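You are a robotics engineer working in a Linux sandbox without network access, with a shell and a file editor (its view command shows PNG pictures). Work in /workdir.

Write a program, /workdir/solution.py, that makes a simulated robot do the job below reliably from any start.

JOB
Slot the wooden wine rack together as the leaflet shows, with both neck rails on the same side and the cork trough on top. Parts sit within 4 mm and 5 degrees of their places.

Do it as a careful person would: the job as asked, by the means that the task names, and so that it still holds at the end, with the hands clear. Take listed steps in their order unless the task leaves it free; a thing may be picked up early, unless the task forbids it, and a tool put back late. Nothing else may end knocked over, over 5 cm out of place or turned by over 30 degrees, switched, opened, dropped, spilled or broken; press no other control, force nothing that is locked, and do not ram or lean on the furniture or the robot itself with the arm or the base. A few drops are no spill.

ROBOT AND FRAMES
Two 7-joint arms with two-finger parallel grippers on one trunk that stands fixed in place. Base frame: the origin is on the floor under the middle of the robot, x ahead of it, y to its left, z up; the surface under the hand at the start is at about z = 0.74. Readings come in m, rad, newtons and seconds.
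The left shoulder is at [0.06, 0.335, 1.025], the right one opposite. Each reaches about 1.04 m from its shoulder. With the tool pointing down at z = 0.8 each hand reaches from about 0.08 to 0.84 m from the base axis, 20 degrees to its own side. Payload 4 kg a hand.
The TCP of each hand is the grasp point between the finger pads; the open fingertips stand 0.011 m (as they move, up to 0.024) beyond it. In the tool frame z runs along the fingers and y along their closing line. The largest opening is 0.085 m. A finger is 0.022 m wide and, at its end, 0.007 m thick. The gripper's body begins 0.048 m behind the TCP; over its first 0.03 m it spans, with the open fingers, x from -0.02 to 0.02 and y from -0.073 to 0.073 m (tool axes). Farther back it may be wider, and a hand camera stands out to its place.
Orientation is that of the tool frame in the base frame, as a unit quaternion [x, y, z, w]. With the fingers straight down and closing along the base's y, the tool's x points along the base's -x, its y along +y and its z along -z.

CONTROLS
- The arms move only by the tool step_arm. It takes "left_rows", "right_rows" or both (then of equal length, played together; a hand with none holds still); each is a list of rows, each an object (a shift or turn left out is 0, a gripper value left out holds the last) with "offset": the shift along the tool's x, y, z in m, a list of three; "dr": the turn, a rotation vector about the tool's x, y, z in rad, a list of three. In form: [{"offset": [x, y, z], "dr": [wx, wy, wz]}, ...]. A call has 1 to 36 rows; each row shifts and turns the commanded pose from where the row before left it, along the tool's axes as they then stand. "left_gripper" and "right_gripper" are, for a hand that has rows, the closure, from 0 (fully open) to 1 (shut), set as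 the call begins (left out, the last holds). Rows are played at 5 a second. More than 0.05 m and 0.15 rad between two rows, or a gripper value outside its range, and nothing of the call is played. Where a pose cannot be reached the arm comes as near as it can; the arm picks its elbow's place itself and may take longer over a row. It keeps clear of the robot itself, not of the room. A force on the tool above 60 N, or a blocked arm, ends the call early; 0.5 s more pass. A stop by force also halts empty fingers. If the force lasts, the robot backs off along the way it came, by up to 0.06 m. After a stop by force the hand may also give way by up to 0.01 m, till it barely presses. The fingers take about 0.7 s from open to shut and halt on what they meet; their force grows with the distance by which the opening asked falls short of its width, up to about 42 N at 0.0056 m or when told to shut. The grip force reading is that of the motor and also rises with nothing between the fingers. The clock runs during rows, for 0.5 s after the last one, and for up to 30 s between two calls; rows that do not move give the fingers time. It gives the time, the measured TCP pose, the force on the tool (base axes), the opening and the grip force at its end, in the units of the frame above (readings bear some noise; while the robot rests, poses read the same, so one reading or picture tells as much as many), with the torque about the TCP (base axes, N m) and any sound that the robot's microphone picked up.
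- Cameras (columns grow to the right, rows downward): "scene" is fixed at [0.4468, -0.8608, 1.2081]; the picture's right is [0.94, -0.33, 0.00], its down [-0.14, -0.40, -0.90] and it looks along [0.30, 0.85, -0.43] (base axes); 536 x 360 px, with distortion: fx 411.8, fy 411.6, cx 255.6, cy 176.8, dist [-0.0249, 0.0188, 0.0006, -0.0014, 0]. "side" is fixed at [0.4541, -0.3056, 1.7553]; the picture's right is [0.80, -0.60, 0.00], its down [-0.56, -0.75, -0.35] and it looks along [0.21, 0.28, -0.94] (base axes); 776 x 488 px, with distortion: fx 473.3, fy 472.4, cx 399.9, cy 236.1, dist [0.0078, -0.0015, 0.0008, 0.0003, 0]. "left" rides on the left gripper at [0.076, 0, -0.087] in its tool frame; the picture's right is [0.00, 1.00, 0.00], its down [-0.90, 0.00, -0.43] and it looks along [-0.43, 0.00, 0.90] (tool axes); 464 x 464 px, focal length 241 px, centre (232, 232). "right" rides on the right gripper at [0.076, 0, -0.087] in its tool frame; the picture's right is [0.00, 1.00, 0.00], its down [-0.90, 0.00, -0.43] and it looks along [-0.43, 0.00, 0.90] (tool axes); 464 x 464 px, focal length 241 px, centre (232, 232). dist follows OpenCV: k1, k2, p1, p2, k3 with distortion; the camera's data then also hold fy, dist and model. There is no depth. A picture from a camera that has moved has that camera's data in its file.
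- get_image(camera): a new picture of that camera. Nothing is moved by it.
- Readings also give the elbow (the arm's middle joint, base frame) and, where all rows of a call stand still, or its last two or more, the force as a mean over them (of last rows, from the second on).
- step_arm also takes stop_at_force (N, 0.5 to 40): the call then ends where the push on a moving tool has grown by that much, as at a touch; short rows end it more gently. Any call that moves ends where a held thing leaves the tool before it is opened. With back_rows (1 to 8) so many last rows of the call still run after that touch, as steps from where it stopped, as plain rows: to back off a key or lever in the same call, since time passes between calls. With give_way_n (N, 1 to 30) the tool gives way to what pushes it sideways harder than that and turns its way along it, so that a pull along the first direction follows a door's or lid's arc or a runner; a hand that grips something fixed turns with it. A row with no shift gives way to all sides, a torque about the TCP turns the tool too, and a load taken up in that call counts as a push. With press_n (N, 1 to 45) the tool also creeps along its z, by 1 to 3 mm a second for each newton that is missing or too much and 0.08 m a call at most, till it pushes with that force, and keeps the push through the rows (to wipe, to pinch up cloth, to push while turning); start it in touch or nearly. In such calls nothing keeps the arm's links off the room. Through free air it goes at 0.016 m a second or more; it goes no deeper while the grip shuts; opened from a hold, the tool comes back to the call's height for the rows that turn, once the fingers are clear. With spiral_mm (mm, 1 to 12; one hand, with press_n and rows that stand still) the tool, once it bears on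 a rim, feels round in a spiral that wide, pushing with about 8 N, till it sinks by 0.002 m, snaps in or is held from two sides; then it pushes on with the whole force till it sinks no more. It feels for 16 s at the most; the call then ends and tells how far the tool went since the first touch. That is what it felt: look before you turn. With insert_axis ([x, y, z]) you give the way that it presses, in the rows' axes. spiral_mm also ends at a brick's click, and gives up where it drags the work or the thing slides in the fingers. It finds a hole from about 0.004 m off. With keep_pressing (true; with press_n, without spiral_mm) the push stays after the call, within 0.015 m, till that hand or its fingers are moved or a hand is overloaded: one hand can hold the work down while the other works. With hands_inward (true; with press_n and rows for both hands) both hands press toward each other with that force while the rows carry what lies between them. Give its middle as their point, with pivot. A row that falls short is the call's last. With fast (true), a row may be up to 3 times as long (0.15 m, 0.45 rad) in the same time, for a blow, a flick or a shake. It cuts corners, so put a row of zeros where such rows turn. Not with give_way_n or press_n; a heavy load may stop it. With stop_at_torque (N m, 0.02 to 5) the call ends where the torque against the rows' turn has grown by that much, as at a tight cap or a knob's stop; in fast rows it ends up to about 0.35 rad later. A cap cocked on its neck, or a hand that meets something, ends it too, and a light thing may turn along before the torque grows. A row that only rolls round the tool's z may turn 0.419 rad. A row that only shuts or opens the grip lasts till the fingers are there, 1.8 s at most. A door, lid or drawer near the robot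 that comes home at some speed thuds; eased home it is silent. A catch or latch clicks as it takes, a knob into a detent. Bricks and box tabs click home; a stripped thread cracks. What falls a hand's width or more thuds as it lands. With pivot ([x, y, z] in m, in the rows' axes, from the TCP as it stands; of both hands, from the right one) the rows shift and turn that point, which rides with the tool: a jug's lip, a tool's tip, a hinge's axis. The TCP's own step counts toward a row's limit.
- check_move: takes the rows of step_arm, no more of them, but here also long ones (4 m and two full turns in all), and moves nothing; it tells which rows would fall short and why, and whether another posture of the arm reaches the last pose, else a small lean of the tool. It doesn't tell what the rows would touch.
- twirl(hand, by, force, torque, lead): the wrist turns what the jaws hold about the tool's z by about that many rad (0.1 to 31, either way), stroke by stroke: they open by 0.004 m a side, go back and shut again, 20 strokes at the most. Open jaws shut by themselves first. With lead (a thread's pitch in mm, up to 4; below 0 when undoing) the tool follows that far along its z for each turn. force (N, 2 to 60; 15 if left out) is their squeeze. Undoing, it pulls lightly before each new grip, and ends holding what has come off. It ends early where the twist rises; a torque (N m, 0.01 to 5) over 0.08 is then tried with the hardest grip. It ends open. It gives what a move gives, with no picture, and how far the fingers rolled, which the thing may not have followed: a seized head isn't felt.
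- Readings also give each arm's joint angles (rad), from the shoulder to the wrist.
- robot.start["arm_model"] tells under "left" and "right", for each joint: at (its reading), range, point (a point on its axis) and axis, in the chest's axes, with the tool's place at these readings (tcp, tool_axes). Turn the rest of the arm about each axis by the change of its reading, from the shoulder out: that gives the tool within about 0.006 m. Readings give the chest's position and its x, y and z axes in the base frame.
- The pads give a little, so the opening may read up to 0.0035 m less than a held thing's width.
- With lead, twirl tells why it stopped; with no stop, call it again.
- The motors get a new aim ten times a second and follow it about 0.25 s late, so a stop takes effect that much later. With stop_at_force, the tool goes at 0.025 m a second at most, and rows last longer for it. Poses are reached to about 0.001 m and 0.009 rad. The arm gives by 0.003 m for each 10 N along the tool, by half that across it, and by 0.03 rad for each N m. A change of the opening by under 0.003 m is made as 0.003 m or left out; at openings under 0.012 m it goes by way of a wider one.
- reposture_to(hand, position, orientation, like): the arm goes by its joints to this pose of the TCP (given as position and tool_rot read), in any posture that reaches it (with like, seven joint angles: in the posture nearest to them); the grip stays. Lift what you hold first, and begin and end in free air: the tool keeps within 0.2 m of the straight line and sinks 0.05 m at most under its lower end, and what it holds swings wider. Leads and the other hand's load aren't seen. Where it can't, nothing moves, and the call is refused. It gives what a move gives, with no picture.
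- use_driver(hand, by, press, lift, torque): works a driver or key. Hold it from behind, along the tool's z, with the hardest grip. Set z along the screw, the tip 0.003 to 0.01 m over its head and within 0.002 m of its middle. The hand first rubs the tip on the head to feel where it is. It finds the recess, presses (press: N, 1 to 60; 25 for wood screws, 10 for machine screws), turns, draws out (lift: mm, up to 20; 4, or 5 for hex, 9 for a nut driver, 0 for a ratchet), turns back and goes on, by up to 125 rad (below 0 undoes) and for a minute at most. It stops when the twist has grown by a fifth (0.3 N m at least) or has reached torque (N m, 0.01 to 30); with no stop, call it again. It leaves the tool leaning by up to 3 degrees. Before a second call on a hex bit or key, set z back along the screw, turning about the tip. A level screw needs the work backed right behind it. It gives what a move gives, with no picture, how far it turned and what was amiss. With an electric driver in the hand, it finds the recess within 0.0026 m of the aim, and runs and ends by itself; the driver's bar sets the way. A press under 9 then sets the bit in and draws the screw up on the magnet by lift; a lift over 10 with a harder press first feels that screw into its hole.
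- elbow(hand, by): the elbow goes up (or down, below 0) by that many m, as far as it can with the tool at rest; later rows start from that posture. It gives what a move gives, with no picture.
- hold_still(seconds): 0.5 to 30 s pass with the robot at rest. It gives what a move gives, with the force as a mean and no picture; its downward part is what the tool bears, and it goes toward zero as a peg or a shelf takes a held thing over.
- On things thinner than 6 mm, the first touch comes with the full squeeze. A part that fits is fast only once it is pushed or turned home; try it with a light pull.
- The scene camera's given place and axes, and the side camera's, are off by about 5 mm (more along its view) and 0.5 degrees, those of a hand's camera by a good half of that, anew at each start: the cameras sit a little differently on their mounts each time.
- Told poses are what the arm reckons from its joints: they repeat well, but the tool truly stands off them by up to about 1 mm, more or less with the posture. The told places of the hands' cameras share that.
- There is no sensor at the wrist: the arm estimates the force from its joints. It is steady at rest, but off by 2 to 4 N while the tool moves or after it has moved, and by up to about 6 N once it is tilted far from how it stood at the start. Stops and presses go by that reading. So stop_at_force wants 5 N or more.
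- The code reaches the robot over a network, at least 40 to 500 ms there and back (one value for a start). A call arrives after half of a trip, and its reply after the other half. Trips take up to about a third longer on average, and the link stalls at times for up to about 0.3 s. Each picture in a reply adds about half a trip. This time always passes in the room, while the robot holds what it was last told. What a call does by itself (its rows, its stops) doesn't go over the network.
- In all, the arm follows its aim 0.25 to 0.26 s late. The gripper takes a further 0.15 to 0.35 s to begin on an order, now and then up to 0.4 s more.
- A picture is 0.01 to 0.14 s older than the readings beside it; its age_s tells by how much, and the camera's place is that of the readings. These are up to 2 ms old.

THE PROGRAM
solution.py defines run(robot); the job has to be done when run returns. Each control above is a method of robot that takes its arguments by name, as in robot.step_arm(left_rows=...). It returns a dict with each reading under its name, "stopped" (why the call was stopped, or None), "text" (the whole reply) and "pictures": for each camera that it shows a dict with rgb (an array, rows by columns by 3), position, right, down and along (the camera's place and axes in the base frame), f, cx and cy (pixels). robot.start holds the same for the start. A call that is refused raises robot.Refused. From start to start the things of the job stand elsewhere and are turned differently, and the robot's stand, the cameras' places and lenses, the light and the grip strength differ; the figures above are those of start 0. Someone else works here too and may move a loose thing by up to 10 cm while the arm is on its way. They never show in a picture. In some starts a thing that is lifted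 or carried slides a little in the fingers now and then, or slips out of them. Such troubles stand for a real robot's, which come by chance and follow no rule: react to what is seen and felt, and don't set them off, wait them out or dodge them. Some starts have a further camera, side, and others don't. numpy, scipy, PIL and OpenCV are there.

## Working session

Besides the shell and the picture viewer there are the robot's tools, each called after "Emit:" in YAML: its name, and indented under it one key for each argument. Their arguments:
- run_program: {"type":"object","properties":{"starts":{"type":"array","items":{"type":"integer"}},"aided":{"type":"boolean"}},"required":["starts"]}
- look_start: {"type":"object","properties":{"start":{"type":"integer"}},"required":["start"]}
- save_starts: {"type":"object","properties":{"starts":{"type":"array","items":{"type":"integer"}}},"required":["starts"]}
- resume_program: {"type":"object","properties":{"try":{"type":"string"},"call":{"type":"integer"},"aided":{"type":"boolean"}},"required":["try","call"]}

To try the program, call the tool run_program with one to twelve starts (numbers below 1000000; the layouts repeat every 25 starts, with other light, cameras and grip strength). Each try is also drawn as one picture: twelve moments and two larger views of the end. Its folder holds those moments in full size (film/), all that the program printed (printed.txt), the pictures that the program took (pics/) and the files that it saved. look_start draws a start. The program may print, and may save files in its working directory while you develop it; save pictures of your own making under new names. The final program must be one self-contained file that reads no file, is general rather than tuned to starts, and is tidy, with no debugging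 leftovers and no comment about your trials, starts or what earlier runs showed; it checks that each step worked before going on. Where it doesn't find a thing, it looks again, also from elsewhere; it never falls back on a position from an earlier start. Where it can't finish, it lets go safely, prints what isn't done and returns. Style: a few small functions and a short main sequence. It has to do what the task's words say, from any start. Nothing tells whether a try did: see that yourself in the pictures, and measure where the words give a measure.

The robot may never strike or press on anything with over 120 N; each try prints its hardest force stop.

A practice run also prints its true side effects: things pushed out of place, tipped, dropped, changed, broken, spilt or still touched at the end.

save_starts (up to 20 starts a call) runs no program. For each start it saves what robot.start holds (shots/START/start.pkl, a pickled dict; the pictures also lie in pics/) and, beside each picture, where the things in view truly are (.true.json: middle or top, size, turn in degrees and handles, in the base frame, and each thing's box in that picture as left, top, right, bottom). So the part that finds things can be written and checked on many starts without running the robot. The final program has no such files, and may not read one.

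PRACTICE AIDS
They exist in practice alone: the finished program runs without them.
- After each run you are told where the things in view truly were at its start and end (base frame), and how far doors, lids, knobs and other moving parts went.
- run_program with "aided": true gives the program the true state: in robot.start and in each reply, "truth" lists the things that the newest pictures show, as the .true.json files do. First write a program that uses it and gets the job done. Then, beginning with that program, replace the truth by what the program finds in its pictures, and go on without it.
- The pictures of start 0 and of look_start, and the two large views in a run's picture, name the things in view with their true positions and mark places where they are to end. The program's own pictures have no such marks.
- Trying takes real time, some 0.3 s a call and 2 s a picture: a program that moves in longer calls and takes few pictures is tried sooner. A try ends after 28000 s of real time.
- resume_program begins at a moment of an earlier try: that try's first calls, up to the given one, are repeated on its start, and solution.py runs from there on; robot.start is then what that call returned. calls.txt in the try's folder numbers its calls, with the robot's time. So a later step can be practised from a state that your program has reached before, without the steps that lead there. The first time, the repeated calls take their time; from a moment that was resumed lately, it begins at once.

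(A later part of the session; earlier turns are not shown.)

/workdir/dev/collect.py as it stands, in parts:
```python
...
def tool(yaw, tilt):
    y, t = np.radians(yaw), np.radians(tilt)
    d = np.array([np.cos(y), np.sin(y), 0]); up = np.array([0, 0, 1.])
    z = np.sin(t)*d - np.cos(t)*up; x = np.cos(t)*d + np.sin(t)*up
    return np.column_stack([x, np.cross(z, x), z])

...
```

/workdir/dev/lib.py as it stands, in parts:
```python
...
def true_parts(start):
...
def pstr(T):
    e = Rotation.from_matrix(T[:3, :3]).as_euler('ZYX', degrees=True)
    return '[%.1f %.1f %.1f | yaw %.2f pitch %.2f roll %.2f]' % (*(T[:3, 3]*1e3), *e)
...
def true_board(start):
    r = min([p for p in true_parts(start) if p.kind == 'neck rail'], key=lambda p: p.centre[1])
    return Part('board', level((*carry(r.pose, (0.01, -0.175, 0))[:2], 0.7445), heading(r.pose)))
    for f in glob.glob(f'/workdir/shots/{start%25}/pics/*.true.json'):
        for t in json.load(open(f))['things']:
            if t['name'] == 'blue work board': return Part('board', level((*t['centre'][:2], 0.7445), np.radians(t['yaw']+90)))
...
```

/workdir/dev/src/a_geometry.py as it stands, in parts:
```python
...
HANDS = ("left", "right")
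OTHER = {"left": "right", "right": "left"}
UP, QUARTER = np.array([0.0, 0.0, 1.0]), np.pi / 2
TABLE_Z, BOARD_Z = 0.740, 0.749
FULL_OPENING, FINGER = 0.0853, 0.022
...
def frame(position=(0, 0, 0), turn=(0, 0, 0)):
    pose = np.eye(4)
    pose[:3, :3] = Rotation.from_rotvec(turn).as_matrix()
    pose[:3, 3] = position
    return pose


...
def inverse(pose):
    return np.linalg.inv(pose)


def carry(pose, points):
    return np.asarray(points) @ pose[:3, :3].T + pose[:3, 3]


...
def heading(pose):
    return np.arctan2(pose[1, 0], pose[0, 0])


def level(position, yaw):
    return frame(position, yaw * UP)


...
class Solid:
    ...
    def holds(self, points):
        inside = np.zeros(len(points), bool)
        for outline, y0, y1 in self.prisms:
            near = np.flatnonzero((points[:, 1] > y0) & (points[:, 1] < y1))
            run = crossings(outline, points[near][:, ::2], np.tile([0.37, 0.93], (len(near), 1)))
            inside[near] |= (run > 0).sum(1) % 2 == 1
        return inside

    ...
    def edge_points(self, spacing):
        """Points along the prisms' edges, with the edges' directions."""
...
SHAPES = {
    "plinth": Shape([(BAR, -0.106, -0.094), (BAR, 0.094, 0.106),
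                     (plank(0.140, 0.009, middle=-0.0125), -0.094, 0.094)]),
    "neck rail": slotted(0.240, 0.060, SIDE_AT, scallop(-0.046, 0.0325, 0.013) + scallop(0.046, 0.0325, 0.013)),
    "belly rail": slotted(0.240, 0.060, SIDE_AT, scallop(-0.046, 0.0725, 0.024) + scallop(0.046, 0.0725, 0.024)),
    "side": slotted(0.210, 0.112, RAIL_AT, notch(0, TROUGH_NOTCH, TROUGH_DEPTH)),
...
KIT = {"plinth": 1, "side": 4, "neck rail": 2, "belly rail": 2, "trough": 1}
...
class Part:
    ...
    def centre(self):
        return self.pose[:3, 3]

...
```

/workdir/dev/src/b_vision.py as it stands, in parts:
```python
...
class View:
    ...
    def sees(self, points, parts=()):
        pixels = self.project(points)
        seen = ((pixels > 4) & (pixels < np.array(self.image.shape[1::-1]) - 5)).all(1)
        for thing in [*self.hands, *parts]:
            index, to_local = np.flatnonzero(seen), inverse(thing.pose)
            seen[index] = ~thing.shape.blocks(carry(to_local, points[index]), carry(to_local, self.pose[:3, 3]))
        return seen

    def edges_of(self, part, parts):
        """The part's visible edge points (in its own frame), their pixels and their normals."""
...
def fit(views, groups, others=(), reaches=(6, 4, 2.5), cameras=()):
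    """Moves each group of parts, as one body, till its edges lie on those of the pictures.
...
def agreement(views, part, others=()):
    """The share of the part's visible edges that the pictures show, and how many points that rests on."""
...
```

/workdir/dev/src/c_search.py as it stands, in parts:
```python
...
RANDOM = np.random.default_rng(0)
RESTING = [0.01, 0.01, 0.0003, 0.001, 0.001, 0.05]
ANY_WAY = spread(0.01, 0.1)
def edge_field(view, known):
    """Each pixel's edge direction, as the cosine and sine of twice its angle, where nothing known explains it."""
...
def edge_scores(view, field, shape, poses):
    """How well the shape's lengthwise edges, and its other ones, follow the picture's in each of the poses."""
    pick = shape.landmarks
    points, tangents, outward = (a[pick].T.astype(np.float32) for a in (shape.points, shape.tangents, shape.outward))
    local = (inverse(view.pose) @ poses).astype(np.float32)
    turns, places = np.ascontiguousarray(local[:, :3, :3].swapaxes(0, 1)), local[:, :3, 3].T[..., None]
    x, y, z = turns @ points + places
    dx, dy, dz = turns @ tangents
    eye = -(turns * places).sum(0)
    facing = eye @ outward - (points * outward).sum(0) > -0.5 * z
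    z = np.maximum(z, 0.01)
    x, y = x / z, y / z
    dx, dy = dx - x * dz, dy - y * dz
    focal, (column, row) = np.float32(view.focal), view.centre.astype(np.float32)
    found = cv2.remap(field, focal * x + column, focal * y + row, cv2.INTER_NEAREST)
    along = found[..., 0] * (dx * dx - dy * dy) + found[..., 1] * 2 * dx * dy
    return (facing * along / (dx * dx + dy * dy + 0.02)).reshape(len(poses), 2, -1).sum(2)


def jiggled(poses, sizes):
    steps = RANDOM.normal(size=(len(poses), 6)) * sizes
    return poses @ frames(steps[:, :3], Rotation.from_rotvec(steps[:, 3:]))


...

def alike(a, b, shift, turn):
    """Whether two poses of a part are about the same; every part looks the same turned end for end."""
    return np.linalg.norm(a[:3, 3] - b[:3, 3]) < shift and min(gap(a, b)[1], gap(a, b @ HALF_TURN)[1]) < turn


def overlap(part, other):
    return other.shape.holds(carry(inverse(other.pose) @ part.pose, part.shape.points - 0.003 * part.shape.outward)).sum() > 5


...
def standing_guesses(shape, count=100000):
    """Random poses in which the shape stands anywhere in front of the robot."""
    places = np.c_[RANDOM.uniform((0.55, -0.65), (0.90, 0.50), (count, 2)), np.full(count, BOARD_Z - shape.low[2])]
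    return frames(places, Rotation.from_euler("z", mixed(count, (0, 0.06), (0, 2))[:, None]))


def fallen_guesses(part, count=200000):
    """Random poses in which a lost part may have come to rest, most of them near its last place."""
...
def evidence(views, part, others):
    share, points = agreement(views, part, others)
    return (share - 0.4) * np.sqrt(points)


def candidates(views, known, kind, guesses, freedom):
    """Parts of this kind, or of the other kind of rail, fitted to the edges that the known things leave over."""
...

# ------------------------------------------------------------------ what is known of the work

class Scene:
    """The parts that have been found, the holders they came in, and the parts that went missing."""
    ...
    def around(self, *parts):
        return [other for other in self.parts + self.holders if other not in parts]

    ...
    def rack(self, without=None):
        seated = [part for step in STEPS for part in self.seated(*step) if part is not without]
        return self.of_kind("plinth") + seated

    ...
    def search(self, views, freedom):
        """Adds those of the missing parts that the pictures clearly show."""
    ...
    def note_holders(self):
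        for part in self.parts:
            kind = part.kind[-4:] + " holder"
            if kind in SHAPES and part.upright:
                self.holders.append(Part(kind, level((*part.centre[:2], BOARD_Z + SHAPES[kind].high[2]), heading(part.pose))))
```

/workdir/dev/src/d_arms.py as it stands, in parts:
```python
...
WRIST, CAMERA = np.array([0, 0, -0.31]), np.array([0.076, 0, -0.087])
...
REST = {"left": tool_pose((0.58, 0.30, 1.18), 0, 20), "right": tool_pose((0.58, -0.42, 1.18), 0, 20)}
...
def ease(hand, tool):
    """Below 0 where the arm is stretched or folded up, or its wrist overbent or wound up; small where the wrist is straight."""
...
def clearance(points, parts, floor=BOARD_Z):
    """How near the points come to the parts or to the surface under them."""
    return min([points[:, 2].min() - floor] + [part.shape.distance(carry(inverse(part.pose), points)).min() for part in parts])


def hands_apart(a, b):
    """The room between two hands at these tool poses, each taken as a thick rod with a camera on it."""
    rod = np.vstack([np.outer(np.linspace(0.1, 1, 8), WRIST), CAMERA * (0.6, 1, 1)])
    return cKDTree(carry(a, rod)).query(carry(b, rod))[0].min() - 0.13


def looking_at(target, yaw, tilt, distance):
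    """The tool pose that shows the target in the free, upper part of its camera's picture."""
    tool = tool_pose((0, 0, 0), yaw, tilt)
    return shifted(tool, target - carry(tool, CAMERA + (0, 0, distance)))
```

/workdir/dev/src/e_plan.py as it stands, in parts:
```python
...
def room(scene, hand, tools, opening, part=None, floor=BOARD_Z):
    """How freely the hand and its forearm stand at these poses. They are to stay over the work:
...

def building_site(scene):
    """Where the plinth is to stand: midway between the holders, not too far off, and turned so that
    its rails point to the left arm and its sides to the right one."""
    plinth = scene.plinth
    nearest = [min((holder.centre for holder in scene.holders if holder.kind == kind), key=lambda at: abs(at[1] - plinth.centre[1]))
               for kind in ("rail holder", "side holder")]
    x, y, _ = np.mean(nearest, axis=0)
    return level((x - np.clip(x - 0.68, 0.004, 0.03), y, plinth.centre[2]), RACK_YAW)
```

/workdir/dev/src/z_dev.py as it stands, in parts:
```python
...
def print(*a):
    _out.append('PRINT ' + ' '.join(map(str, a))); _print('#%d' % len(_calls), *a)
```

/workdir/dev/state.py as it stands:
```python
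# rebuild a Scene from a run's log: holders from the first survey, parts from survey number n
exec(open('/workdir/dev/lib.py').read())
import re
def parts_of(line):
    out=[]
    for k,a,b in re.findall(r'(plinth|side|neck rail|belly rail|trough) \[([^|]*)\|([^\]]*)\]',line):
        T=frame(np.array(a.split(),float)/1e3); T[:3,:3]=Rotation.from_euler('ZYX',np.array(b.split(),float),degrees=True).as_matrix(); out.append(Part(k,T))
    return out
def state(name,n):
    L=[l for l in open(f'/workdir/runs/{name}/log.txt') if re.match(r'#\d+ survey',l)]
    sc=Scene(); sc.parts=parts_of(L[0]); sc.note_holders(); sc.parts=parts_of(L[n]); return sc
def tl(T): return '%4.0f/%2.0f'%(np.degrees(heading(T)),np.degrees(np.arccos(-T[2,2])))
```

View /tmp/a.png

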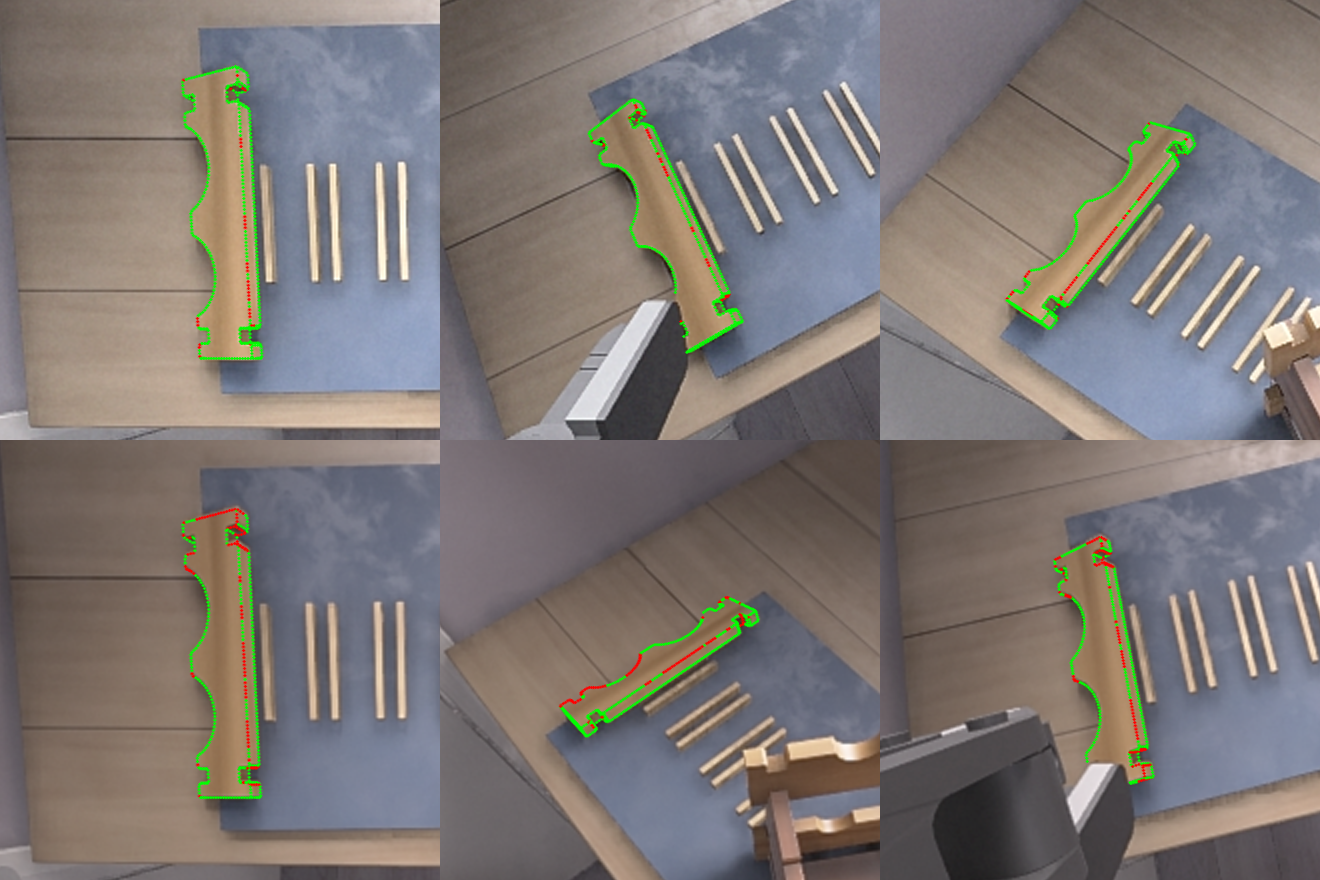

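```bash
cd /workdir; cat > dev/bench.py <<'EOF'
# bench.py PATTERN [variant.py] : finder test; prints per case the best candidate's error
exec(open('/workdir/dev/lib.py').read())
cv2.setNumThreads(1)
for f in sys.argv[2:]: exec(open(f).read())
ok=0;n=0;T=0
for f in sorted(glob.glob('/workdir/dev/bench/'+sys.argv[1]+'.pkl')):
    views,known,kind,lost,true=pickle.load(open(f,'rb')); known=[Part(k,p) for k,p in known]
    if kind=='trough' and not any('holder' in p.kind for p in known):
        sc=Scene(); sc.parts=list(known); sc.note_holders(); known=sc.around()
    t=time.time()
    g=np.concatenate([standing_guesses(SHAPES[kind])]+([fallen_guesses(Part(kind,lost))] if lost is not None else []))
    c=[p for p in candidates(views,known,kind,g,ANY_WAY if lost is not None else RESTING) if p.kind==kind]
    ev=[evidence(views,p,known) for p in c]; p=c[int(np.argmax(ev))]; T+=time.time()-t
    good=alike(p.pose,true,0.003,0.06) or (kind=='trough' and lost is None and alike(p.pose,true,0.005,0.3)); ok+=good; n+=1
    if not good or os.environ.get('ALL'): print(os.path.basename(f),'OK' if good else 'BAD','%.1f'%max(ev),'%.2f'%agreement(views,p,known)[0],'true %.1f %.2f'%(evidence(views,Part(kind,true),known),agreement(views,Part(kind,true),known)[0]),pstr(p.pose),pstr(true),flush=True)
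print(sys.argv[1:],ok,'of',n,'%.1fs each'%(T/n))
EOF
export OMP_NUM_THREADS=1 OPENBLAS_NUM_THREADS=1; python3 dev/bench.py 'tr*' > /tmp/b1.txt & python3 dev/bench.py 'fall*' >/tmp/b2.txt; wait; cat /tmp/b1.txt /tmp/b2.txt
```

```text
tr_005_start14.pkl BAD 5.6 0.54 true 17.8 0.84 [735.5 -445.0 761.4 | yaw -0.75 pitch -0.01 roll 0.00] [735.5 -440.7 757.8 | yaw 179.18 pitch -0.08 roll -14.15]
tr_005_start44.pkl BAD 0.5 0.41 true 12.9 0.77 [904.7 50.0 760.5 | yaw -90.16 pitch 0.01 roll 0.01] [653.1 -479.0 758.3 | yaw 170.92 pitch -2.56 roll -7.96]
tr_005_start7.pkl BAD -7.2 0.23 true 9.1 0.76 [770.9 368.5 760.8 | yaw -89.51 pitch 0.02 roll 0.01] [679.7 -516.5 761.3 | yaw -0.17 pitch 0.44 roll 0.20]
tr_009_start7.pkl BAD -6.9 0.25 true 8.6 0.74 [724.4 344.8 760.6 | yaw 89.98 pitch 0.00 roll 0.01] [679.5 -516.5 761.5 | yaw -0.04 pitch -0.03 roll 0.12]
tr_010_start10.pkl BAD -4.8 0.32 true 8.4 0.73 [894.4 -220.2 760.9 | yaw 102.55 pitch 0.00 roll 0.00] [678.3 -522.8 762.0 | yaw -0.58 pitch 0.29 roll -0.95]
tr_010_start4.pkl BAD 3.9 0.52 true 13.9 0.82 [701.9 -471.3 761.1 | yaw -5.24 pitch -0.01 roll -0.00] [707.0 -473.8 761.2 | yaw -3.41 pitch 0.02 roll 0.16]
tr_010_start5.pkl BAD 13.9 0.80 true 10.9 0.74 [679.8 -446.6 760.7 | yaw -0.83 pitch 0.01 roll 0.00] [677.2 -446.9 752.3 | yaw -0.87 pitch 0.03 roll -14.46]
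tr_010_start8.pkl BAD 7.3 0.58 true 9.0 0.62 [717.9 -386.4 761.3 | yaw 12.91 pitch -0.03 roll 0.01] [717.1 -392.5 765.6 | yaw 13.61 pitch -1.92 roll -7.09]
tr_010_start9.pkl BAD -6.6 0.29 true 8.5 0.67 [878.5 -86.0 761.0 | yaw -70.11 pitch -0.01 roll -0.00] [680.0 -474.0 747.7 | yaw -0.37 pitch 1.31 roll -11.11]
tr_012_0.pkl BAD -6.6 0.25 true 11.8 0.83 [594.9 336.5 761.0 | yaw -89.75 pitch -0.00 roll -0.01] [679.0 -516.4 761.5 | yaw -0.06 pitch -0.11 roll 0.26]
tr_012_1.pkl BAD -4.8 0.30 true 9.2 0.76 [640.6 342.2 760.9 | yaw -90.06 pitch 0.01 roll -0.00] [679.5 -516.4 762.3 | yaw -0.24 pitch 0.33 roll -0.16]
['tr*'] 16 of 27 4.6s each
fall_010_start1.pkl BAD 7.9 0.57 true 20.0 0.81 [723.5 375.1 756.7 | yaw 0.73 pitch -0.59 roll -94.59] [723.5 376.2 759.5 | yaw 0.61 pitch -0.61 roll -109.95]
['fall*'] 8 of 9 5.3s each
```

```bash
cd /workdir; cat > /tmp/v1.py <<'EOF'
def distinct(poses, size):
    """The first pose of each cell of about this size, in position and in the directions of its axes."""
    features = np.c_[poses[:, :3, 3] / size, np.abs(poses[:, :3, 0]) * 0.05 / size, poses[:, 2, 1:3] * 0.015 / size]
    return np.sort(np.unique(np.round(features) @ RANDOM.random(8), return_index=True)[1])

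def likely_poses(views, known, shape, poses, freedom):
    plain = [edge_field(view, known) for view in views]
    sizes = np.r_[np.ones(3), 1 / np.hypot(np.roll(shape.high, 1), np.roll(shape.high, 2))] * freedom

    def scores(poses):
        both = np.vstack([sum(edge_scores(view, field, shape, poses[i:i + 1000]) for view, field in zip(views, fields))
                          for i in range(0, len(poses), 1000)])
        return both.min(1) + 0.1 * both.sum(1)

    for blur, keep, rounds in (3.0, 3000, 12), (2.0, 1000, 25), (1.2, 300, 40):
        fields = [cv2.GaussianBlur(field, (0, 0), blur) - cv2.GaussianBlur(field, (0, 0), 4 * blur) for field in plain]
        best = scores(poses)
        order = np.argsort(-best)
        order = order[distinct(poses[order], 0.008)][:keep]
        poses, best = poses[order], best[order]
        for _ in range(rounds):
            tried = jiggled(poses, 0.001 * blur * sizes)
            new = scores(tried)
            poses[new > best], best = tried[new > best], np.maximum(best, new)
    poses = poses[np.argsort(-best)]
    return poses[distinct(poses, 0.008)]

def candidates(views, known, kind, guesses, freedom):
    parts = (Part(kind, pose) for pose in likely_poses(views, known, SHAPES[kind], guesses, np.array(freedom) > 0.005))
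    parts = itertools.islice((part for part in parts if not any(overlap(part, other) for other in known)), 40)
    found = sorted(parts, key=lambda part: -evidence(views, part, known))[:5]
    for part in found:
        fit(views, [([part], freedom)], known, reaches=(5, 4, 3, 2.5))
    return [Part(twin, part.pose) for part in found for twin in KIT if twin[-4:] == kind[-4:]]
EOF
export OMP_NUM_THREADS=1 OPENBLAS_NUM_THREADS=1; python3 dev/bench.py 'tr*' /tmp/v1.py > /tmp/b1.txt & python3 dev/bench.py 'fall*' /tmp/v1.py >/tmp/b2.txt; wait; cat /tmp/b1.txt /tmp/b2.txt
```

```text
tr_005_start14.pkl BAD 2.5 0.46 true 17.8 0.84 [706.9 -444.7 761.4 | yaw -0.75 pitch -0.01 roll 0.00] [735.5 -440.7 757.8 | yaw 179.18 pitch -0.08 roll -14.15]
tr_010_start10.pkl BAD -4.3 0.33 true 8.4 0.73 [889.7 -221.8 760.9 | yaw -82.20 pitch -0.00 roll -0.00] [678.3 -522.8 762.0 | yaw -0.58 pitch 0.29 roll -0.95]
tr_010_start12.pkl BAD 5.9 0.55 true 20.3 0.91 [693.0 -410.8 761.0 | yaw -9.24 pitch 0.02 roll -0.00] [721.3 -417.0 759.3 | yaw 170.68 pitch -1.46 roll -10.12]
tr_010_start5.pkl BAD 13.9 0.80 true 10.9 0.74 [679.8 -446.6 760.7 | yaw -0.83 pitch 0.01 roll 0.00] [677.2 -446.9 752.3 | yaw -0.87 pitch 0.03 roll -14.46]
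tr_010_start8.pkl BAD 7.2 0.58 true 9.0 0.62 [717.8 -386.3 761.2 | yaw 13.38 pitch -0.03 roll 0.01] [717.1 -392.5 765.6 | yaw 13.61 pitch -1.92 roll -7.09]
tr_010_start9.pkl BAD 11.0 0.75 true 8.5 0.67 [674.8 -468.5 761.2 | yaw -0.05 pitch 0.00 roll 0.00] [680.0 -474.0 747.7 | yaw -0.37 pitch 1.31 roll -11.11]
tr_012_0.pkl BAD -2.8 0.31 true 11.8 0.83 [769.6 -654.7 761.0 | yaw 90.23 pitch 0.00 roll -0.02] [679.0 -516.4 761.5 | yaw -0.06 pitch -0.11 roll 0.26]
tr_012_1.pkl BAD -2.3 0.36 true 9.2 0.76 [892.0 -74.0 760.7 | yaw -90.31 pitch 0.00 roll -0.01] [679.5 -516.4 762.3 | yaw -0.24 pitch 0.33 roll -0.16]
['tr*', '/tmp/v1.py'] 19 of 27 6.0s each
['fall*', '/tmp/v1.py'] 9 of 9 7.3s each
```

```bash
cd /workdir; sed -i 's/ANY_WAY if lost is not None else RESTING/ANY_WAY/' dev/bench.py; cat > /tmp/fixb.py <<'EOF'
exec(open('/workdir/dev/lib.py').read())
for n,pos in (('tr_010_start5',((.6798,-.4466,.7607),-.83)),('tr_010_start9',((.6748,-.4685,.7612),0))):
    f=f'/workdir/dev/bench/{n}.pkl'; d=list(pickle.load(open(f,'rb'))); d[4]=level(pos[0],np.radians(pos[1])); pickle.dump(tuple(d),open(f,'wb'))
EOF
python3 /tmp/fixb.py; cat > /tmp/v2.py <<'EOF'
import inspect
BIAS=float(os.environ.get('BIAS',0.1))
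_ef=edge_field
def edge_field(view, known):
    smooth = cv2.GaussianBlur(np.log(view.image) / 16, (0, 0), 0.7)
    field = ((cv2.Sobel(smooth, -1, 0, 1) - 1j * cv2.Sobel(smooth, -1, 1, 0)) ** 2).sum(2)
    field /= np.abs(field) + 0.04 ** 2
    grid = np.mgrid[2:field.shape[0]:4, 2:field.shape[1]:4].T.swapaxes(0, 1)[..., ::-1]
    rays = np.c_[(grid.reshape(-1, 2) - view.centre) / view.focal, np.ones(grid.size // 2)]
    free = view.sees(carry(view.pose, 0.2 * rays)).reshape(grid.shape[:2])
    free = cv2.resize(cv2.erode(free.astype(np.float32), None), field.shape[::-1])
    for part in known:
        _, pixels, normals = view.edges_of(part, known)
        strokes = pixels[:, None] + np.array([[-1.5], [1.5]]) * normals[:, None, ::-1] * (-1, 1)
        cv2.polylines(free, np.round(strokes).astype(np.int32), False, 0, 3)
    return np.dstack([field.real * free, field.imag * free, free]).astype(np.float32)

def edge_scores(view, field, shape, poses):
    pick = shape.landmarks
    points, tangents, outward = (a[pick].T.astype(np.float32) for a in (shape.points, shape.tangents, shape.outward))
    local = (inverse(view.pose) @ poses).astype(np.float32)
    turns, places = np.ascontiguousarray(local[:, :3, :3].swapaxes(0, 1)), local[:, :3, 3].T[..., None]
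    x, y, z = turns @ points + places
    dx, dy, dz = turns @ tangents
    eye = -(turns * places).sum(0)
    facing = eye @ outward - (points * outward).sum(0) > -0.5 * z
    z = np.maximum(z, 0.01)
    x, y = x / z, y / z
    dx, dy = dx - x * dz, dy - y * dz
    focal, (column, row) = np.float32(view.focal), view.centre.astype(np.float32)
    found = cv2.remap(field, focal * x + column, focal * y + row, cv2.INTER_NEAREST)
    along = found[..., 0] * (dx * dx - dy * dy) + found[..., 1] * 2 * dx * dy
    return (facing * (along / (dx * dx + dy * dy + 0.02) - found[..., 2])).reshape(len(poses), 2, -1).sum(2)

def likely_poses(views, known, shape, poses, freedom):
    plain = [edge_field(view, known) for view in views]
    sizes = np.r_[np.ones(3), 1 / np.hypot(np.roll(shape.high, 1), np.roll(shape.high, 2))] * freedom

    def scores(poses):
        both = np.vstack([sum(edge_scores(view, field, shape, poses[i:i + 1000]) for view, field in zip(views, fields))
                          for i in range(0, len(poses), 1000)])
        return both.min(1) + 0.1 * both.sum(1)

    for blur, keep, rounds in (3.0, 3000, 12), (2.0, 1000, 25), (1.2, 300, 40):
        fields = [cv2.GaussianBlur(field, (0, 0), blur) - cv2.GaussianBlur(field, (0, 0), 4 * blur) * np.float32([1,1,1-BIAS/blur]) for field in plain]
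        for f,p in zip(fields,plain): f[...,2]=p[...,2]*BIAS/blur
        best = scores(poses)
        order = np.argsort(-best)
        order = order[distinct(poses[order], 0.008)][:keep]
        poses, best = poses[order], best[order]
        for _ in range(rounds):
            tried = jiggled(poses, 0.001 * blur * sizes)
            new = scores(tried)
            poses[new > best], best = tried[new > best], np.maximum(best, new)
    poses = poses[np.argsort(-best)]
    return poses[distinct(poses, 0.008)]
EOF
export OMP_NUM_THREADS=1 OPENBLAS_NUM_THREADS=1; python3 dev/bench.py '*' /tmp/v1.py > /tmp/b1.txt & BIAS=0.06 python3 dev/bench.py '*' /tmp/v1.py /tmp/v2.py >/tmp/b2.txt; wait; cut -c1-130 /tmp/b1.txt /tmp/b2.txt
```

```text
tr_005_start7.pkl BAD 0.8 0.41 true 9.1 0.76 [911.2 -84.9 736.1 | yaw -92.55 pitch -4.44 roll 18.08] [679.7 -516.5 761.3 | yaw -0.
tr_009_start7.pkl BAD 2.5 0.44 true 8.6 0.74 [905.4 -84.1 731.1 | yaw -92.84 pitch -4.96 roll -3.99] [679.5 -516.5 761.5 | yaw -0.
tr_010_start10.pkl BAD -1.0 0.38 true 8.4 0.73 [728.4 364.6 736.7 | yaw -90.87 pitch -2.43 roll 14.05] [678.3 -522.8 762.0 | yaw -
tr_010_start4.pkl BAD 13.8 0.86 true 13.9 0.82 [706.0 -473.7 753.5 | yaw -3.69 pitch 0.59 roll -16.66] [707.0 -473.8 761.2 | yaw -
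tr_010_start5.pkl BAD 11.2 0.70 true 14.0 0.81 [677.9 -450.9 754.8 | yaw -0.83 pitch -0.08 roll -15.95] [679.8 -446.6 760.7 | yaw 
tr_010_start8.pkl BAD 13.8 0.74 true 9.0 0.62 [718.8 -389.5 757.5 | yaw 13.84 pitch -2.49 roll 9.06] [717.1 -392.5 765.6 | yaw 13.
tr_010_start9.pkl BAD -2.5 0.34 true 11.0 0.75 [773.5 419.2 731.8 | yaw 88.77 pitch 3.58 roll -8.23] [674.8 -468.5 761.2 | yaw 0.0
tr_012_0.pkl BAD -3.6 0.32 true 11.8 0.83 [636.9 344.7 738.6 | yaw 89.59 pitch -1.89 roll 4.68] [679.0 -516.4 761.5 | yaw -0.06 pi
tr_012_1.pkl BAD 3.1 0.46 true 9.2 0.76 [912.1 -254.9 743.0 | yaw 90.65 pitch -1.50 roll -31.58] [679.5 -516.4 762.3 | yaw -0.24 p
['*', '/tmp/v1.py'] 27 of 36 6.6s each
fall_010_start1.pkl BAD 7.9 0.57 true 20.0 0.81 [723.5 375.0 756.8 | yaw 0.71 pitch -0.60 roll -94.67] [723.5 376.2 759.5 | yaw 0.
tr_005_start33.pkl BAD 12.9 0.72 true 7.1 0.58 [715.6 -389.4 750.5 | yaw 13.99 pitch -2.50 roll -6.39] [717.2 -386.9 761.3 | yaw 1
tr_005_start7.pkl BAD 5.6 0.63 true 9.1 0.76 [680.4 -509.6 767.3 | yaw -2.74 pitch 5.54 roll -17.09] [679.7 -516.5 761.3 | yaw -0.
tr_009_start7.pkl BAD 5.7 0.63 true 8.6 0.74 [678.9 -515.0 756.9 | yaw -2.93 pitch 5.75 roll -18.14] [679.5 -516.5 761.5 | yaw -0.
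tr_010_start10.pkl BAD 6.5 0.67 true 8.4 0.73 [678.9 -515.9 768.0 | yaw -3.22 pitch 5.38 roll -17.23] [678.3 -522.8 762.0 | yaw -0
tr_010_start4.pkl BAD 14.1 0.87 true 13.9 0.82 [705.5 -473.9 753.0 | yaw -3.75 pitch 0.83 roll -16.65] [707.0 -473.8 761.2 | yaw -
tr_010_start8.pkl BAD 13.7 0.74 true 9.0 0.62 [718.8 -389.5 757.5 | yaw 13.84 pitch -2.50 roll 9.05] [717.1 -392.5 765.6 | yaw 13.
tr_010_start9.pkl BAD 9.7 0.71 true 11.0 0.75 [678.6 -470.6 754.0 | yaw -0.62 pitch 2.28 roll -2.03] [674.8 -468.5 761.2 | yaw 0.0
tr_012_0.pkl BAD 9.5 0.75 true 11.8 0.83 [682.0 -519.1 755.3 | yaw -0.39 pitch 0.68 roll -1.27] [679.0 -516.4 761.5 | yaw -0.06 pi
tr_012_1.pkl BAD 6.7 0.67 true 9.2 0.76 [676.2 -511.8 765.8 | yaw -2.42 pitch 4.78 roll -30.95] [679.5 -516.4 762.3 | yaw -0.24 pi
tr_012_2.pkl BAD 10.7 0.68 true 10.0 0.65 [667.2 -518.2 754.2 | yaw -0.20 pitch 0.22 roll -19.39] [679.4 -517.5 762.8 | yaw -0.23 
['*', '/tmp/v1.py', '/tmp/v2.py'] 25 of 36 6.1s each
```

```bash
cd /workdir; cat > /tmp/e8.py <<'EOF'
exec(open('/workdir/dev/lib.py').read())
for st in range(25):
    t=[p for p in true_parts(st) if p.kind=='trough'][0]; b=true_board(st)
    print(st,pstr(t.pose)[:36],'in board',np.round(carry(inverse(b.pose),t.centre)[:2]*1e3),'yaw %.0f'%np.degrees(heading(inverse(b.pose)@t.pose)))
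EOF
python3 /tmp/e8.py
```

```text
Traceback (most recent call last):
  File "/tmp/e8.py", line 3, in <module>
    t=[p for p in true_parts(st) if p.kind=='trough'][0]; b=true_board(st)
                                                            ~~~~~~~~~~^^^^
  File "<string>", line 64, in true_board
  File "/workdir/dev/src/a_geometry.py", line 257, in __init__
    self.kind, self.shape, self.pose = kind, SHAPES[kind], pose
                                             ~~~~~~^^^^^^
KeyError: 'board'
```

```bash
cd /workdir; sed -i "s/return Part('board', level((\*carry/return Part('plinth', level((*carry/" dev/lib.py; python3 /tmp/e8.py
```

```text
0 [679.0 -401.0 761.0 | yaw -2.00 pitc in board [  -5. -371.] yaw -0
1 [720.0 -402.0 761.0 | yaw -174.00 pi in board [ -23. -395.] yaw -175
2 [656.0 -359.0 761.0 | yaw -3.00 pitc in board [ -13. -371.] yaw -0
3 [691.0 -402.0 761.0 | yaw 2.00 pitch in board [ -14. -371.] yaw 0
4 [707.0 -474.0 761.0 | yaw -3.00 pitc in board [ -13. -371.] yaw -0
5 [680.0 -446.0 761.0 | yaw -1.00 pitc in board [  -7. -371.] yaw 0
6 [718.0 -370.0 761.0 | yaw -1.00 pitc in board [  -6. -371.] yaw 0
7 [679.0 -516.0 761.0 | yaw 0.00 pitch in board [  -9. -371.] yaw 0
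8 [718.0 -388.0 761.0 | yaw 14.00 pitc in board [  12. -402.] yaw 13
9 [675.0 -469.0 761.0 | yaw 0.00 pitch in board [ -10. -371.] yaw 0
10 [678.0 -523.0 761.0 | yaw 0.00 pitch in board [ -14. -371.] yaw 0
11 [695.0 -481.0 760.0 | yaw 17.00 pitc in board [  22. -405.] yaw 19
12 [721.0 -417.0 760.0 | yaw 171.00 pit in board [  17. -406.] yaw 171
13 [773.0 -464.0 761.0 | yaw -175.00 pi in board [  35. -395.] yaw -175
14 [735.0 -440.0 758.0 | yaw 179.00 pit in board [  -5. -412.] yaw 179
15 [657.0 -407.0 761.0 | yaw -3.00 pitc in board [ -10. -371.] yaw -0
16 [653.0 -378.0 761.0 | yaw -3.00 pitc in board [ -10. -371.] yaw -0
17 [689.0 -368.0 761.0 | yaw -179.00 pi in board [ -48. -379.] yaw -178
18 [688.0 -450.0 761.0 | yaw 0.00 pitch in board [  -8. -371.] yaw 0
19 [652.0 -478.0 759.0 | yaw 171.00 pit in board [ -31. -410.] yaw 172
20 [652.0 -412.0 761.0 | yaw -2.00 pitc in board [ -13. -370.] yaw -0
21 [744.0 -475.0 761.0 | yaw 2.00 pitch in board [ -11. -370.] yaw 0
22 [698.0 -491.0 759.0 | yaw 0.00 pitch in board [ -31. -411.] yaw 1
23 [688.0 -343.0 761.0 | yaw 1.00 pitch in board [ -10. -371.] yaw -0
24 [668.0 -426.0 761.0 | yaw -169.00 pi in board [ -50. -402.] yaw -166
```

```bash
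cd /workdir; cat > /tmp/v3.py <<'EOF'
def candidates(views, known, kind, guesses, freedom):
    def possible(part):
        return part.points[:, 2].min() > TABLE_Z - 0.004 and not any(overlap(part, other) for other in known)

    def ranked(parts):
        return sorted(itertools.islice(filter(possible, parts), 40), key=lambda part: -evidence(views, part, known))

    def fitted(poses):
        parts = [Part(kind, pose) for pose in poses]
        for part in parts:
            fit(views, [([part], freedom)], known, reaches=(5, 4, 3, 2.5))
        return parts

    free = np.array(freedom) > 0.005
    rough = ranked(Part(kind, pose) for pose in likely_poses(views, known, SHAPES[kind], guesses, free))
    found = ranked(fitted(part.pose for part in rough[:6]))
    if found and free.all():
        found += fitted(jiggled(np.tile(found[0].pose, (8, 1, 1)), [0.002, 0.004, 0.004, 0.25, 0.02, 0.02]))
    return [Part(twin, part.pose) for part in filter(possible, found) for twin in KIT if twin[-4:] == kind[-4:]] or [Part(kind,np.eye(4))]
EOF
cat > /tmp/v4.py <<'EOF'
for k,s in SHAPES.items():
    p,t=s.edge_points(0.003)
    across = np.cross(t, (0.3, 0.5, 0.8)); across /= np.linalg.norm(across, axis=1)[:, None]
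    angles = np.linspace(0, 2 * np.pi, 24, endpoint=False)
    ring = np.cos(angles)[:, None, None] * across + np.sin(angles)[:, None, None] * np.cross(t, across)
    filled = s.holds((p + 0.0004 * ring).reshape(-1, 3)).reshape(24, -1)
    outward = -(ring * filled[..., None]).sum(0); real=filled.mean(0)<0.4
    s.points,s.tangents=p[real],t[real]; s.outward = outward[real] / np.linalg.norm(outward[real], axis=1)[:, None]
    lengthwise = np.abs(s.tangents[:, 0]) > 0.95
    s.landmarks = np.concatenate([np.random.default_rng(0).choice(np.flatnonzero(group), 40, replace=False) for group in (lengthwise, ~lengthwise)])
EOF
python3 - <<'EOF'
s=open('/workdir/dev/bench.py').read()
s=s.replace("good=alike(p.pose,true,0.003,0.06) or (kind=='trough' and lost is None and alike(p.pose,true,0.005,0.3))",
"m=re.search(r'tr_\\d+_start(\\d+)',f); tc=[q for q in true_parts(int(m[1]) if m else 7) if q.kind=='trough'][0].centre\n    good=alike(p.pose,true,0.003,0.06) if lost is not None else np.linalg.norm(p.centre-tc)<0.005")
s=s.replace("pstr(true),flush","pstr(true) if lost is not None else tc*1e3,flush").replace("cv2.setNum","import re;cv2.setNum")
open('/workdir/dev/bench.py','w').write(s)
EOF
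export OMP_NUM_THREADS=1 OPENBLAS_NUM_THREADS=1 BIAS=0.06; python3 dev/bench.py '*' /tmp/v1.py /tmp/v2.py /tmp/v3.py > /tmp/b1.txt &  python3 dev/bench.py '*' /tmp/v1.py /tmp/v2.py /tmp/v3.py /tmp/v4.py >/tmp/b2.txt; wait; cut -c1-150 /tmp/b1.txt /tmp/b2.txt
```

```text
tr_005_start33.pkl BAD 7.6 0.58 true 7.1 0.58 [713.3 -390.7 767.4 | yaw 13.98 pitch -2.57 roll -16.38] [ 718. -388.  761.]
tr_005_start7.pkl BAD 8.4 0.73 true 9.1 0.76 [679.8 -512.6 768.7 | yaw 177.64 pitch -4.80 roll 1.80] [ 679. -516.  761.]
tr_009_start7.pkl BAD 5.9 0.63 true 8.6 0.74 [680.1 -516.4 768.4 | yaw -0.59 pitch 1.08 roll -26.48] [ 679. -516.  761.]
tr_010_start10.pkl BAD 8.0 0.72 true 8.4 0.73 [678.5 -519.3 769.0 | yaw -2.73 pitch 4.55 roll -0.84] [ 678. -523.  761.]
tr_010_start9.pkl BAD 11.1 0.77 true 11.0 0.75 [674.1 -462.6 762.4 | yaw 0.21 pitch -1.08 roll 3.23] [ 675. -469.  761.]
tr_012_1.pkl BAD 8.0 0.73 true 9.2 0.76 [676.4 -509.6 770.2 | yaw -1.86 pitch 3.48 roll -30.06] [ 679. -516.  761.]
['*', '/tmp/v1.py', '/tmp/v2.py', '/tmp/v3.py'] 30 of 36 8.3s each
fall_010_start5.pkl BAD 2.6 0.45 true 23.4 0.91 [696.2 299.7 765.5 | yaw -1.44 pitch -0.95 roll 45.91] [693.2 280.2 780.1 | yaw 179.17 pitch -0.10 rol
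tr_005_start7.pkl BAD 5.4 0.68 true 6.7 0.72 [680.4 -500.0 768.6 | yaw -2.72 pitch 5.61 roll -5.94] [ 679. -516.  761.]
tr_009_start7.pkl BAD 4.5 0.63 true 6.1 0.69 [681.1 -506.5 772.1 | yaw -4.18 pitch 7.79 roll -17.81] [ 679. -516.  761.]
tr_010_start10.pkl BAD 6.4 0.73 true 5.6 0.67 [677.9 -509.9 761.3 | yaw -0.19 pitch -0.73 roll -3.94] [ 678. -523.  761.]
tr_010_start4.pkl BAD 13.2 0.88 true 11.9 0.80 [707.6 -467.7 762.6 | yaw -3.56 pitch 0.65 roll 3.52] [ 707. -474.  761.]
tr_010_start5.pkl BAD 13.0 0.82 true 11.9 0.79 [681.9 -449.0 756.6 | yaw 179.16 pitch 0.18 roll 7.49] [ 680. -446.  761.]
tr_012_0.pkl BAD 5.3 0.65 true 9.4 0.81 [675.2 -507.3 769.7 | yaw 1.01 pitch -1.96 roll 5.79] [ 679. -516.  761.]
tr_012_1.pkl BAD 6.1 0.71 true 6.6 0.71 [682.4 -502.1 781.0 | yaw 173.50 pitch -12.61 roll 15.23] [ 679. -516.  761.]
tr_012_4.pkl BAD 9.0 0.66 true 8.5 0.63 [678.9 -514.7 766.8 | yaw 179.76 pitch -0.32 roll 13.97] [ 679. -516.  761.]
['*', '/tmp/v1.py', '/tmp/v2.py', '/tmp/v3.py', '/tmp/v4.py'] 27 of 36 7.6s each
```

```bash
cd /workdir; python3 - <<'EOF'
s=open('dev/src/c_search.py').read()
a=s.index('def edge_field'); b=s.index('def edge_scores')
s=s[:a]+'''def edge_field(view, known):
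    """Each pixel's edge direction, as the cosine and sine of twice its angle, where nothing known explains it;
    and, as a third layer, where no known thing would hide an edge."""
    smooth = cv2.GaussianBlur(np.log(view.image) / 16, (0, 0), 0.7)
    field = ((cv2.Sobel(smooth, -1, 0, 1) - 1j * cv2.Sobel(smooth, -1, 1, 0)) ** 2).sum(2)
    field /= np.abs(field) + 0.04 ** 2
    grid = np.mgrid[2:field.shape[0]:4, 2:field.shape[1]:4].T.swapaxes(0, 1)[..., ::-1]
    far = carry(view.pose, np.c_[(grid.reshape(-1, 2) - view.centre) / view.focal, np.ones(grid.size // 2)])
    free, bare = (cv2.resize(cv2.erode(view.sees(far, things).reshape(grid.shape[:2]).astype(np.float32), None), field.shape[::-1])
                  for things in ([], known))
    for part in known:
        _, pixels, normals = view.edges_of(part, known)
        strokes = pixels[:, None] + np.array([[-1.5], [1.5]]) * normals[:, None, ::-1] * (-1, 1)
        cv2.polylines(free, np.round(strokes).astype(np.int32), False, 0, 3)
    return np.dstack([field.real * free, field.imag * free, bare]).astype(np.float32)


def blurred(field, blur):
    """The edges, widened and set off against their surroundings; the third layer is the cost of finding none."""
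    edges = cv2.GaussianBlur(field[..., :2], (0, 0), blur) - cv2.GaussianBlur(field[..., :2], (0, 0), 4 * blur)
    return np.dstack([edges, field[..., 2] * 0.08 / blur])


'''+s[b:]
s=s.replace("return (facing * along / (dx * dx + dy * dy + 0.02)).reshape(len(poses), 2, -1).sum(2)","return (facing * (along / (dx * dx + dy * dy + 0.02) - found[..., 2])).reshape(len(poses), 2, -1).sum(2)")
a=s.index('def likely_poses'); b=s.index('def alike')
s=s[:a]+'''def best_distinct(poses, scores):
    """The indices of the poses, best first, without those that are much like a better one."""
    order = np.argsort(-scores)
    cells = np.round(np.c_[poses[:, :3, 3] / 0.008, np.abs(poses[:, :3, 0]) * 6, poses[:, 2, 1:3] * 2])[order]
    return order[np.sort(np.unique(cells @ RANDOM.random(8), return_index=True)[1])]


def likely_poses(views, known, shape, poses, free):
    """Lets the best of the guessed poses climb towards the pictures' edges, ever more sharply."""
    plain = [edge_field(view, known) for view in views]
    sizes = np.r_[np.ones(3), 1 / np.hypot(np.roll(shape.high, 1), np.roll(shape.high, 2))] * free

    def scores(poses):
        both = np.vstack([sum(edge_scores(view, field, shape, poses[i:i + 1000]) for view, field in zip(views, fields))
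                          for i in range(0, len(poses), 1000)])
        return both.min(1) + 0.1 * both.sum(1)

    for blur, keep, rounds in (3.0, 3000, 12), (2.0, 1000, 25), (1.2, 300, 40):
        fields = [blurred(field, blur) for field in plain]
        best = scores(poses)
        order = best_distinct(poses, best)[:keep]
        poses, best = poses[order], best[order]
        for _ in range(rounds):
            tried = jiggled(poses, 0.001 * blur * sizes)
            new = scores(tried)
            poses[new > best], best = tried[new > best], np.maximum(best, new)
    return poses[best_distinct(poses, best)]


'''+s[b:]
a=s.index('def candidates'); b=s.index('# ------------------------------------------------------------------ what is known')
s=s[:a]+'''def candidates(views, known, kind, guesses, freedom):
    """Parts of this kind, or of the other kind of rail, fitted to the edges that the known things leave over."""
    def possible(part):
        return part.points[:, 2].min() > TABLE_Z - 0.004 and not any(overlap(part, other) for other in known)

    def ranked(parts):
        return sorted(itertools.islice(filter(possible, parts), 40), key=lambda part: -evidence(views, part, known))

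    def fitted(pose):
        part = Part(kind, pose)
        fit(views, [([part], freedom)], known, reaches=(5, 4, 3, 2.5))
        return part

    free = np.array(freedom) > 0.005
    rough = ranked(Part(kind, pose) for pose in likely_poses(views, known, SHAPES[kind], guesses, free))
    found = ranked(fitted(part.pose) for part in rough[:6])
    if found and free.all():
        found += ranked(map(fitted, jiggled(np.tile(found[0].pose, (8, 1, 1)), [0.002, 0.004, 0.004, 0.25, 0.02, 0.02])))
    return [Part(twin, part.pose) for part in found for twin in KIT if twin[-4:] == kind[-4:]]


'''+s[b:]
open('dev/src/c_search.py','w').write(s)
s=open('dev/bench.py').read()
s=s.replace("ok=0;n=0","RANDOM=np.random.default_rng(int(os.environ.get('SEED',0)));ok=0;n=0")
open('dev/bench.py','w').write(s)
EOF
export OMP_NUM_THREADS=1 OPENBLAS_NUM_THREADS=1; python3 dev/bench.py 'tr*' > /tmp/b1.txt & for s in 1 2 3; do SEED=$s python3 dev/bench.py 'fall*'; done >/tmp/b2.txt; wait; cut -c1-150 /tmp/b1.txt /tmp/b2.txt
```

```text
tr_010_start10.pkl BAD 8.0 0.72 true 8.4 0.73 [678.5 -519.3 769.1 | yaw -2.71 pitch 4.52 roll -0.95] [ 678. -523.  761.]
tr_010_start9.pkl BAD 11.8 0.79 true 11.0 0.75 [674.8 -462.6 762.2 | yaw -0.09 pitch 0.11 roll 3.10] [ 675. -469.  761.]
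tr_012_1.pkl BAD 8.8 0.75 true 9.2 0.76 [677.6 -509.9 775.4 | yaw -2.47 pitch 4.86 roll -1.75] [ 679. -516.  761.]
['tr*'] 24 of 27 8.0s each
['fall*'] 9 of 9 10.6s each
['fall*'] 9 of 9 11.3s each
fall_010_start5.pkl BAD 12.0 0.66 true 23.6 0.91 [693.3 280.0 780.0 | yaw -0.69 pitch 0.28 roll -178.85] [693.2 280.2 780.1 | yaw 179.17 pitch -0.10 r
['fall*'] 8 of 9 11.2s each
```

```bash
cd /workdir; python3 - <<'EOF'
s=open('dev/src/c_search.py').read()
s=s.replace('''    """Parts of this kind, or of the other kind of rail, fitted to the edges that the known things leave over."""''','''    """Parts of this kind, and their lookalikes, fitted to the edges that the known things leave over."""''')
s=s.replace('''        found += ranked(map(fitted, jiggled(np.tile(found[0].pose, (8, 1, 1)), [0.002, 0.004, 0.004, 0.25, 0.02, 0.02])))
''','''        near = jiggled(np.tile(found[0].pose, (8, 1, 1)), [0.002, 0.004, 0.004, 0.25, 0.02, 0.02])
        found = ranked(found + [fitted(pose) for pose in near])
        found += ranked(fitted(part.pose @ frame(turn=(np.pi, 0, 0))) for part in found[:2])
''')
open('dev/src/c_search.py','w').write(s)

s=open('dev/src/e_plan.py').read()
s=s.replace('''def building_site(scene):''','''def viewpoints(scene, hand, target):
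    """Up to four poses from which the hand has the target in sight, near it and from unlike directions."""
    def in_sight(tool):
        ends = np.array([target + 0.03 * UP, carry(tool, CAMERA)])
        return clearance(np.linspace(*ends, 40), scene.rack(), 0) > 0.005

    tools = [looking_at(target, *way) for way in RANDOM.uniform((-100, 5, 0.22), (100, 45, 0.45), (400, 3))]
    tools = [tool for tool in tools if ease(hand, tool) > 0.015 and hands_apart(tool, REST[OTHER[hand]]) > 0.04
             and in_sight(tool) and room(scene, hand, [tool], FULL_OPENING) > 0.04]
    chosen = []
    for _ in range(4 * bool(tools)):
        chosen.append(max(tools, key=lambda tool: min([1] + [np.linalg.norm(tool[:3, 2] - other[:3, 2]) for other in chosen])
                          - 2 * np.linalg.norm(carry(tool, CAMERA) - target)))
    return sorted(chosen, key=heading)


def building_site(scene):''')
open('dev/src/e_plan.py','w').write(s)
EOF
cat > /tmp/e9.py <<'EOF'
exec(open('/workdir/dev/state.py').read())
for name,n,targets in (('012_start7',2,[(.679,-.516,.76)]),('011_start7',3,[(.678,.066,.77),(.68,.174,.77)]),('012_start7',1,[(.68,-.36,.77),(.675,-.14,.77)])):
  sc=state(name,n)
  for t in targets:
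    for hand in HANDS:
        t0=time.time(); v=viewpoints(sc,hand,np.array(t)); print(name,t,hand,[tl(T)+' %.2f'%np.linalg.norm(carry(T,CAMERA)-t) for T in v],'%.1fs'%(time.time()-t0))
EOF
python3 /tmp/e9.py
```

```text
012_start7 (0.679, -0.516, 0.76) left [' -47/43 0.25', ' -47/43 0.25', ' -42/37 0.28', ' -37/41 0.28'] 0.2s
012_start7 (0.679, -0.516, 0.76) right [' -72/13 0.22', ' -54/32 0.24', '  20/20 0.22', '  50/43 0.23'] 1.0s
011_start7 (0.678, 0.066, 0.77) left [' -43/32 0.28', ' -34/15 0.22', '  10/28 0.24', '  23/43 0.25'] 0.8s
011_start7 (0.678, 0.066, 0.77) right [' -33/44 0.25', '  -9/14 0.23', '   7/37 0.28', '  84/38 0.38'] 0.7s
011_start7 (0.68, 0.174, 0.77) left [' -30/18 0.22', '  13/26 0.22', '  32/40 0.24', '  78/ 9 0.23'] 0.8s
011_start7 (0.68, 0.174, 0.77) right [' -19/36 0.23', '   4/39 0.23', '  20/26 0.24', '  75/14 0.23'] 0.5s
012_start7 (0.68, -0.36, 0.77) left [' -91/44 0.35', ' -65/29 0.26', ' -25/41 0.24', '  -6/42 0.27'] 0.2s
012_start7 (0.68, -0.36, 0.77) right [' -63/24 0.24', '  21/33 0.31', '  73/13 0.27', '  81/43 0.29'] 0.8s
012_start7 (0.675, -0.14, 0.77) left [' -78/45 0.28', ' -47/33 0.26', ' -18/ 6 0.22', '   4/39 0.26'] 0.6s
012_start7 (0.675, -0.14, 0.77) right [' -68/24 0.24', ' -36/45 0.28', '  -5/11 0.22', '  56/32 0.26'] 0.8s
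```

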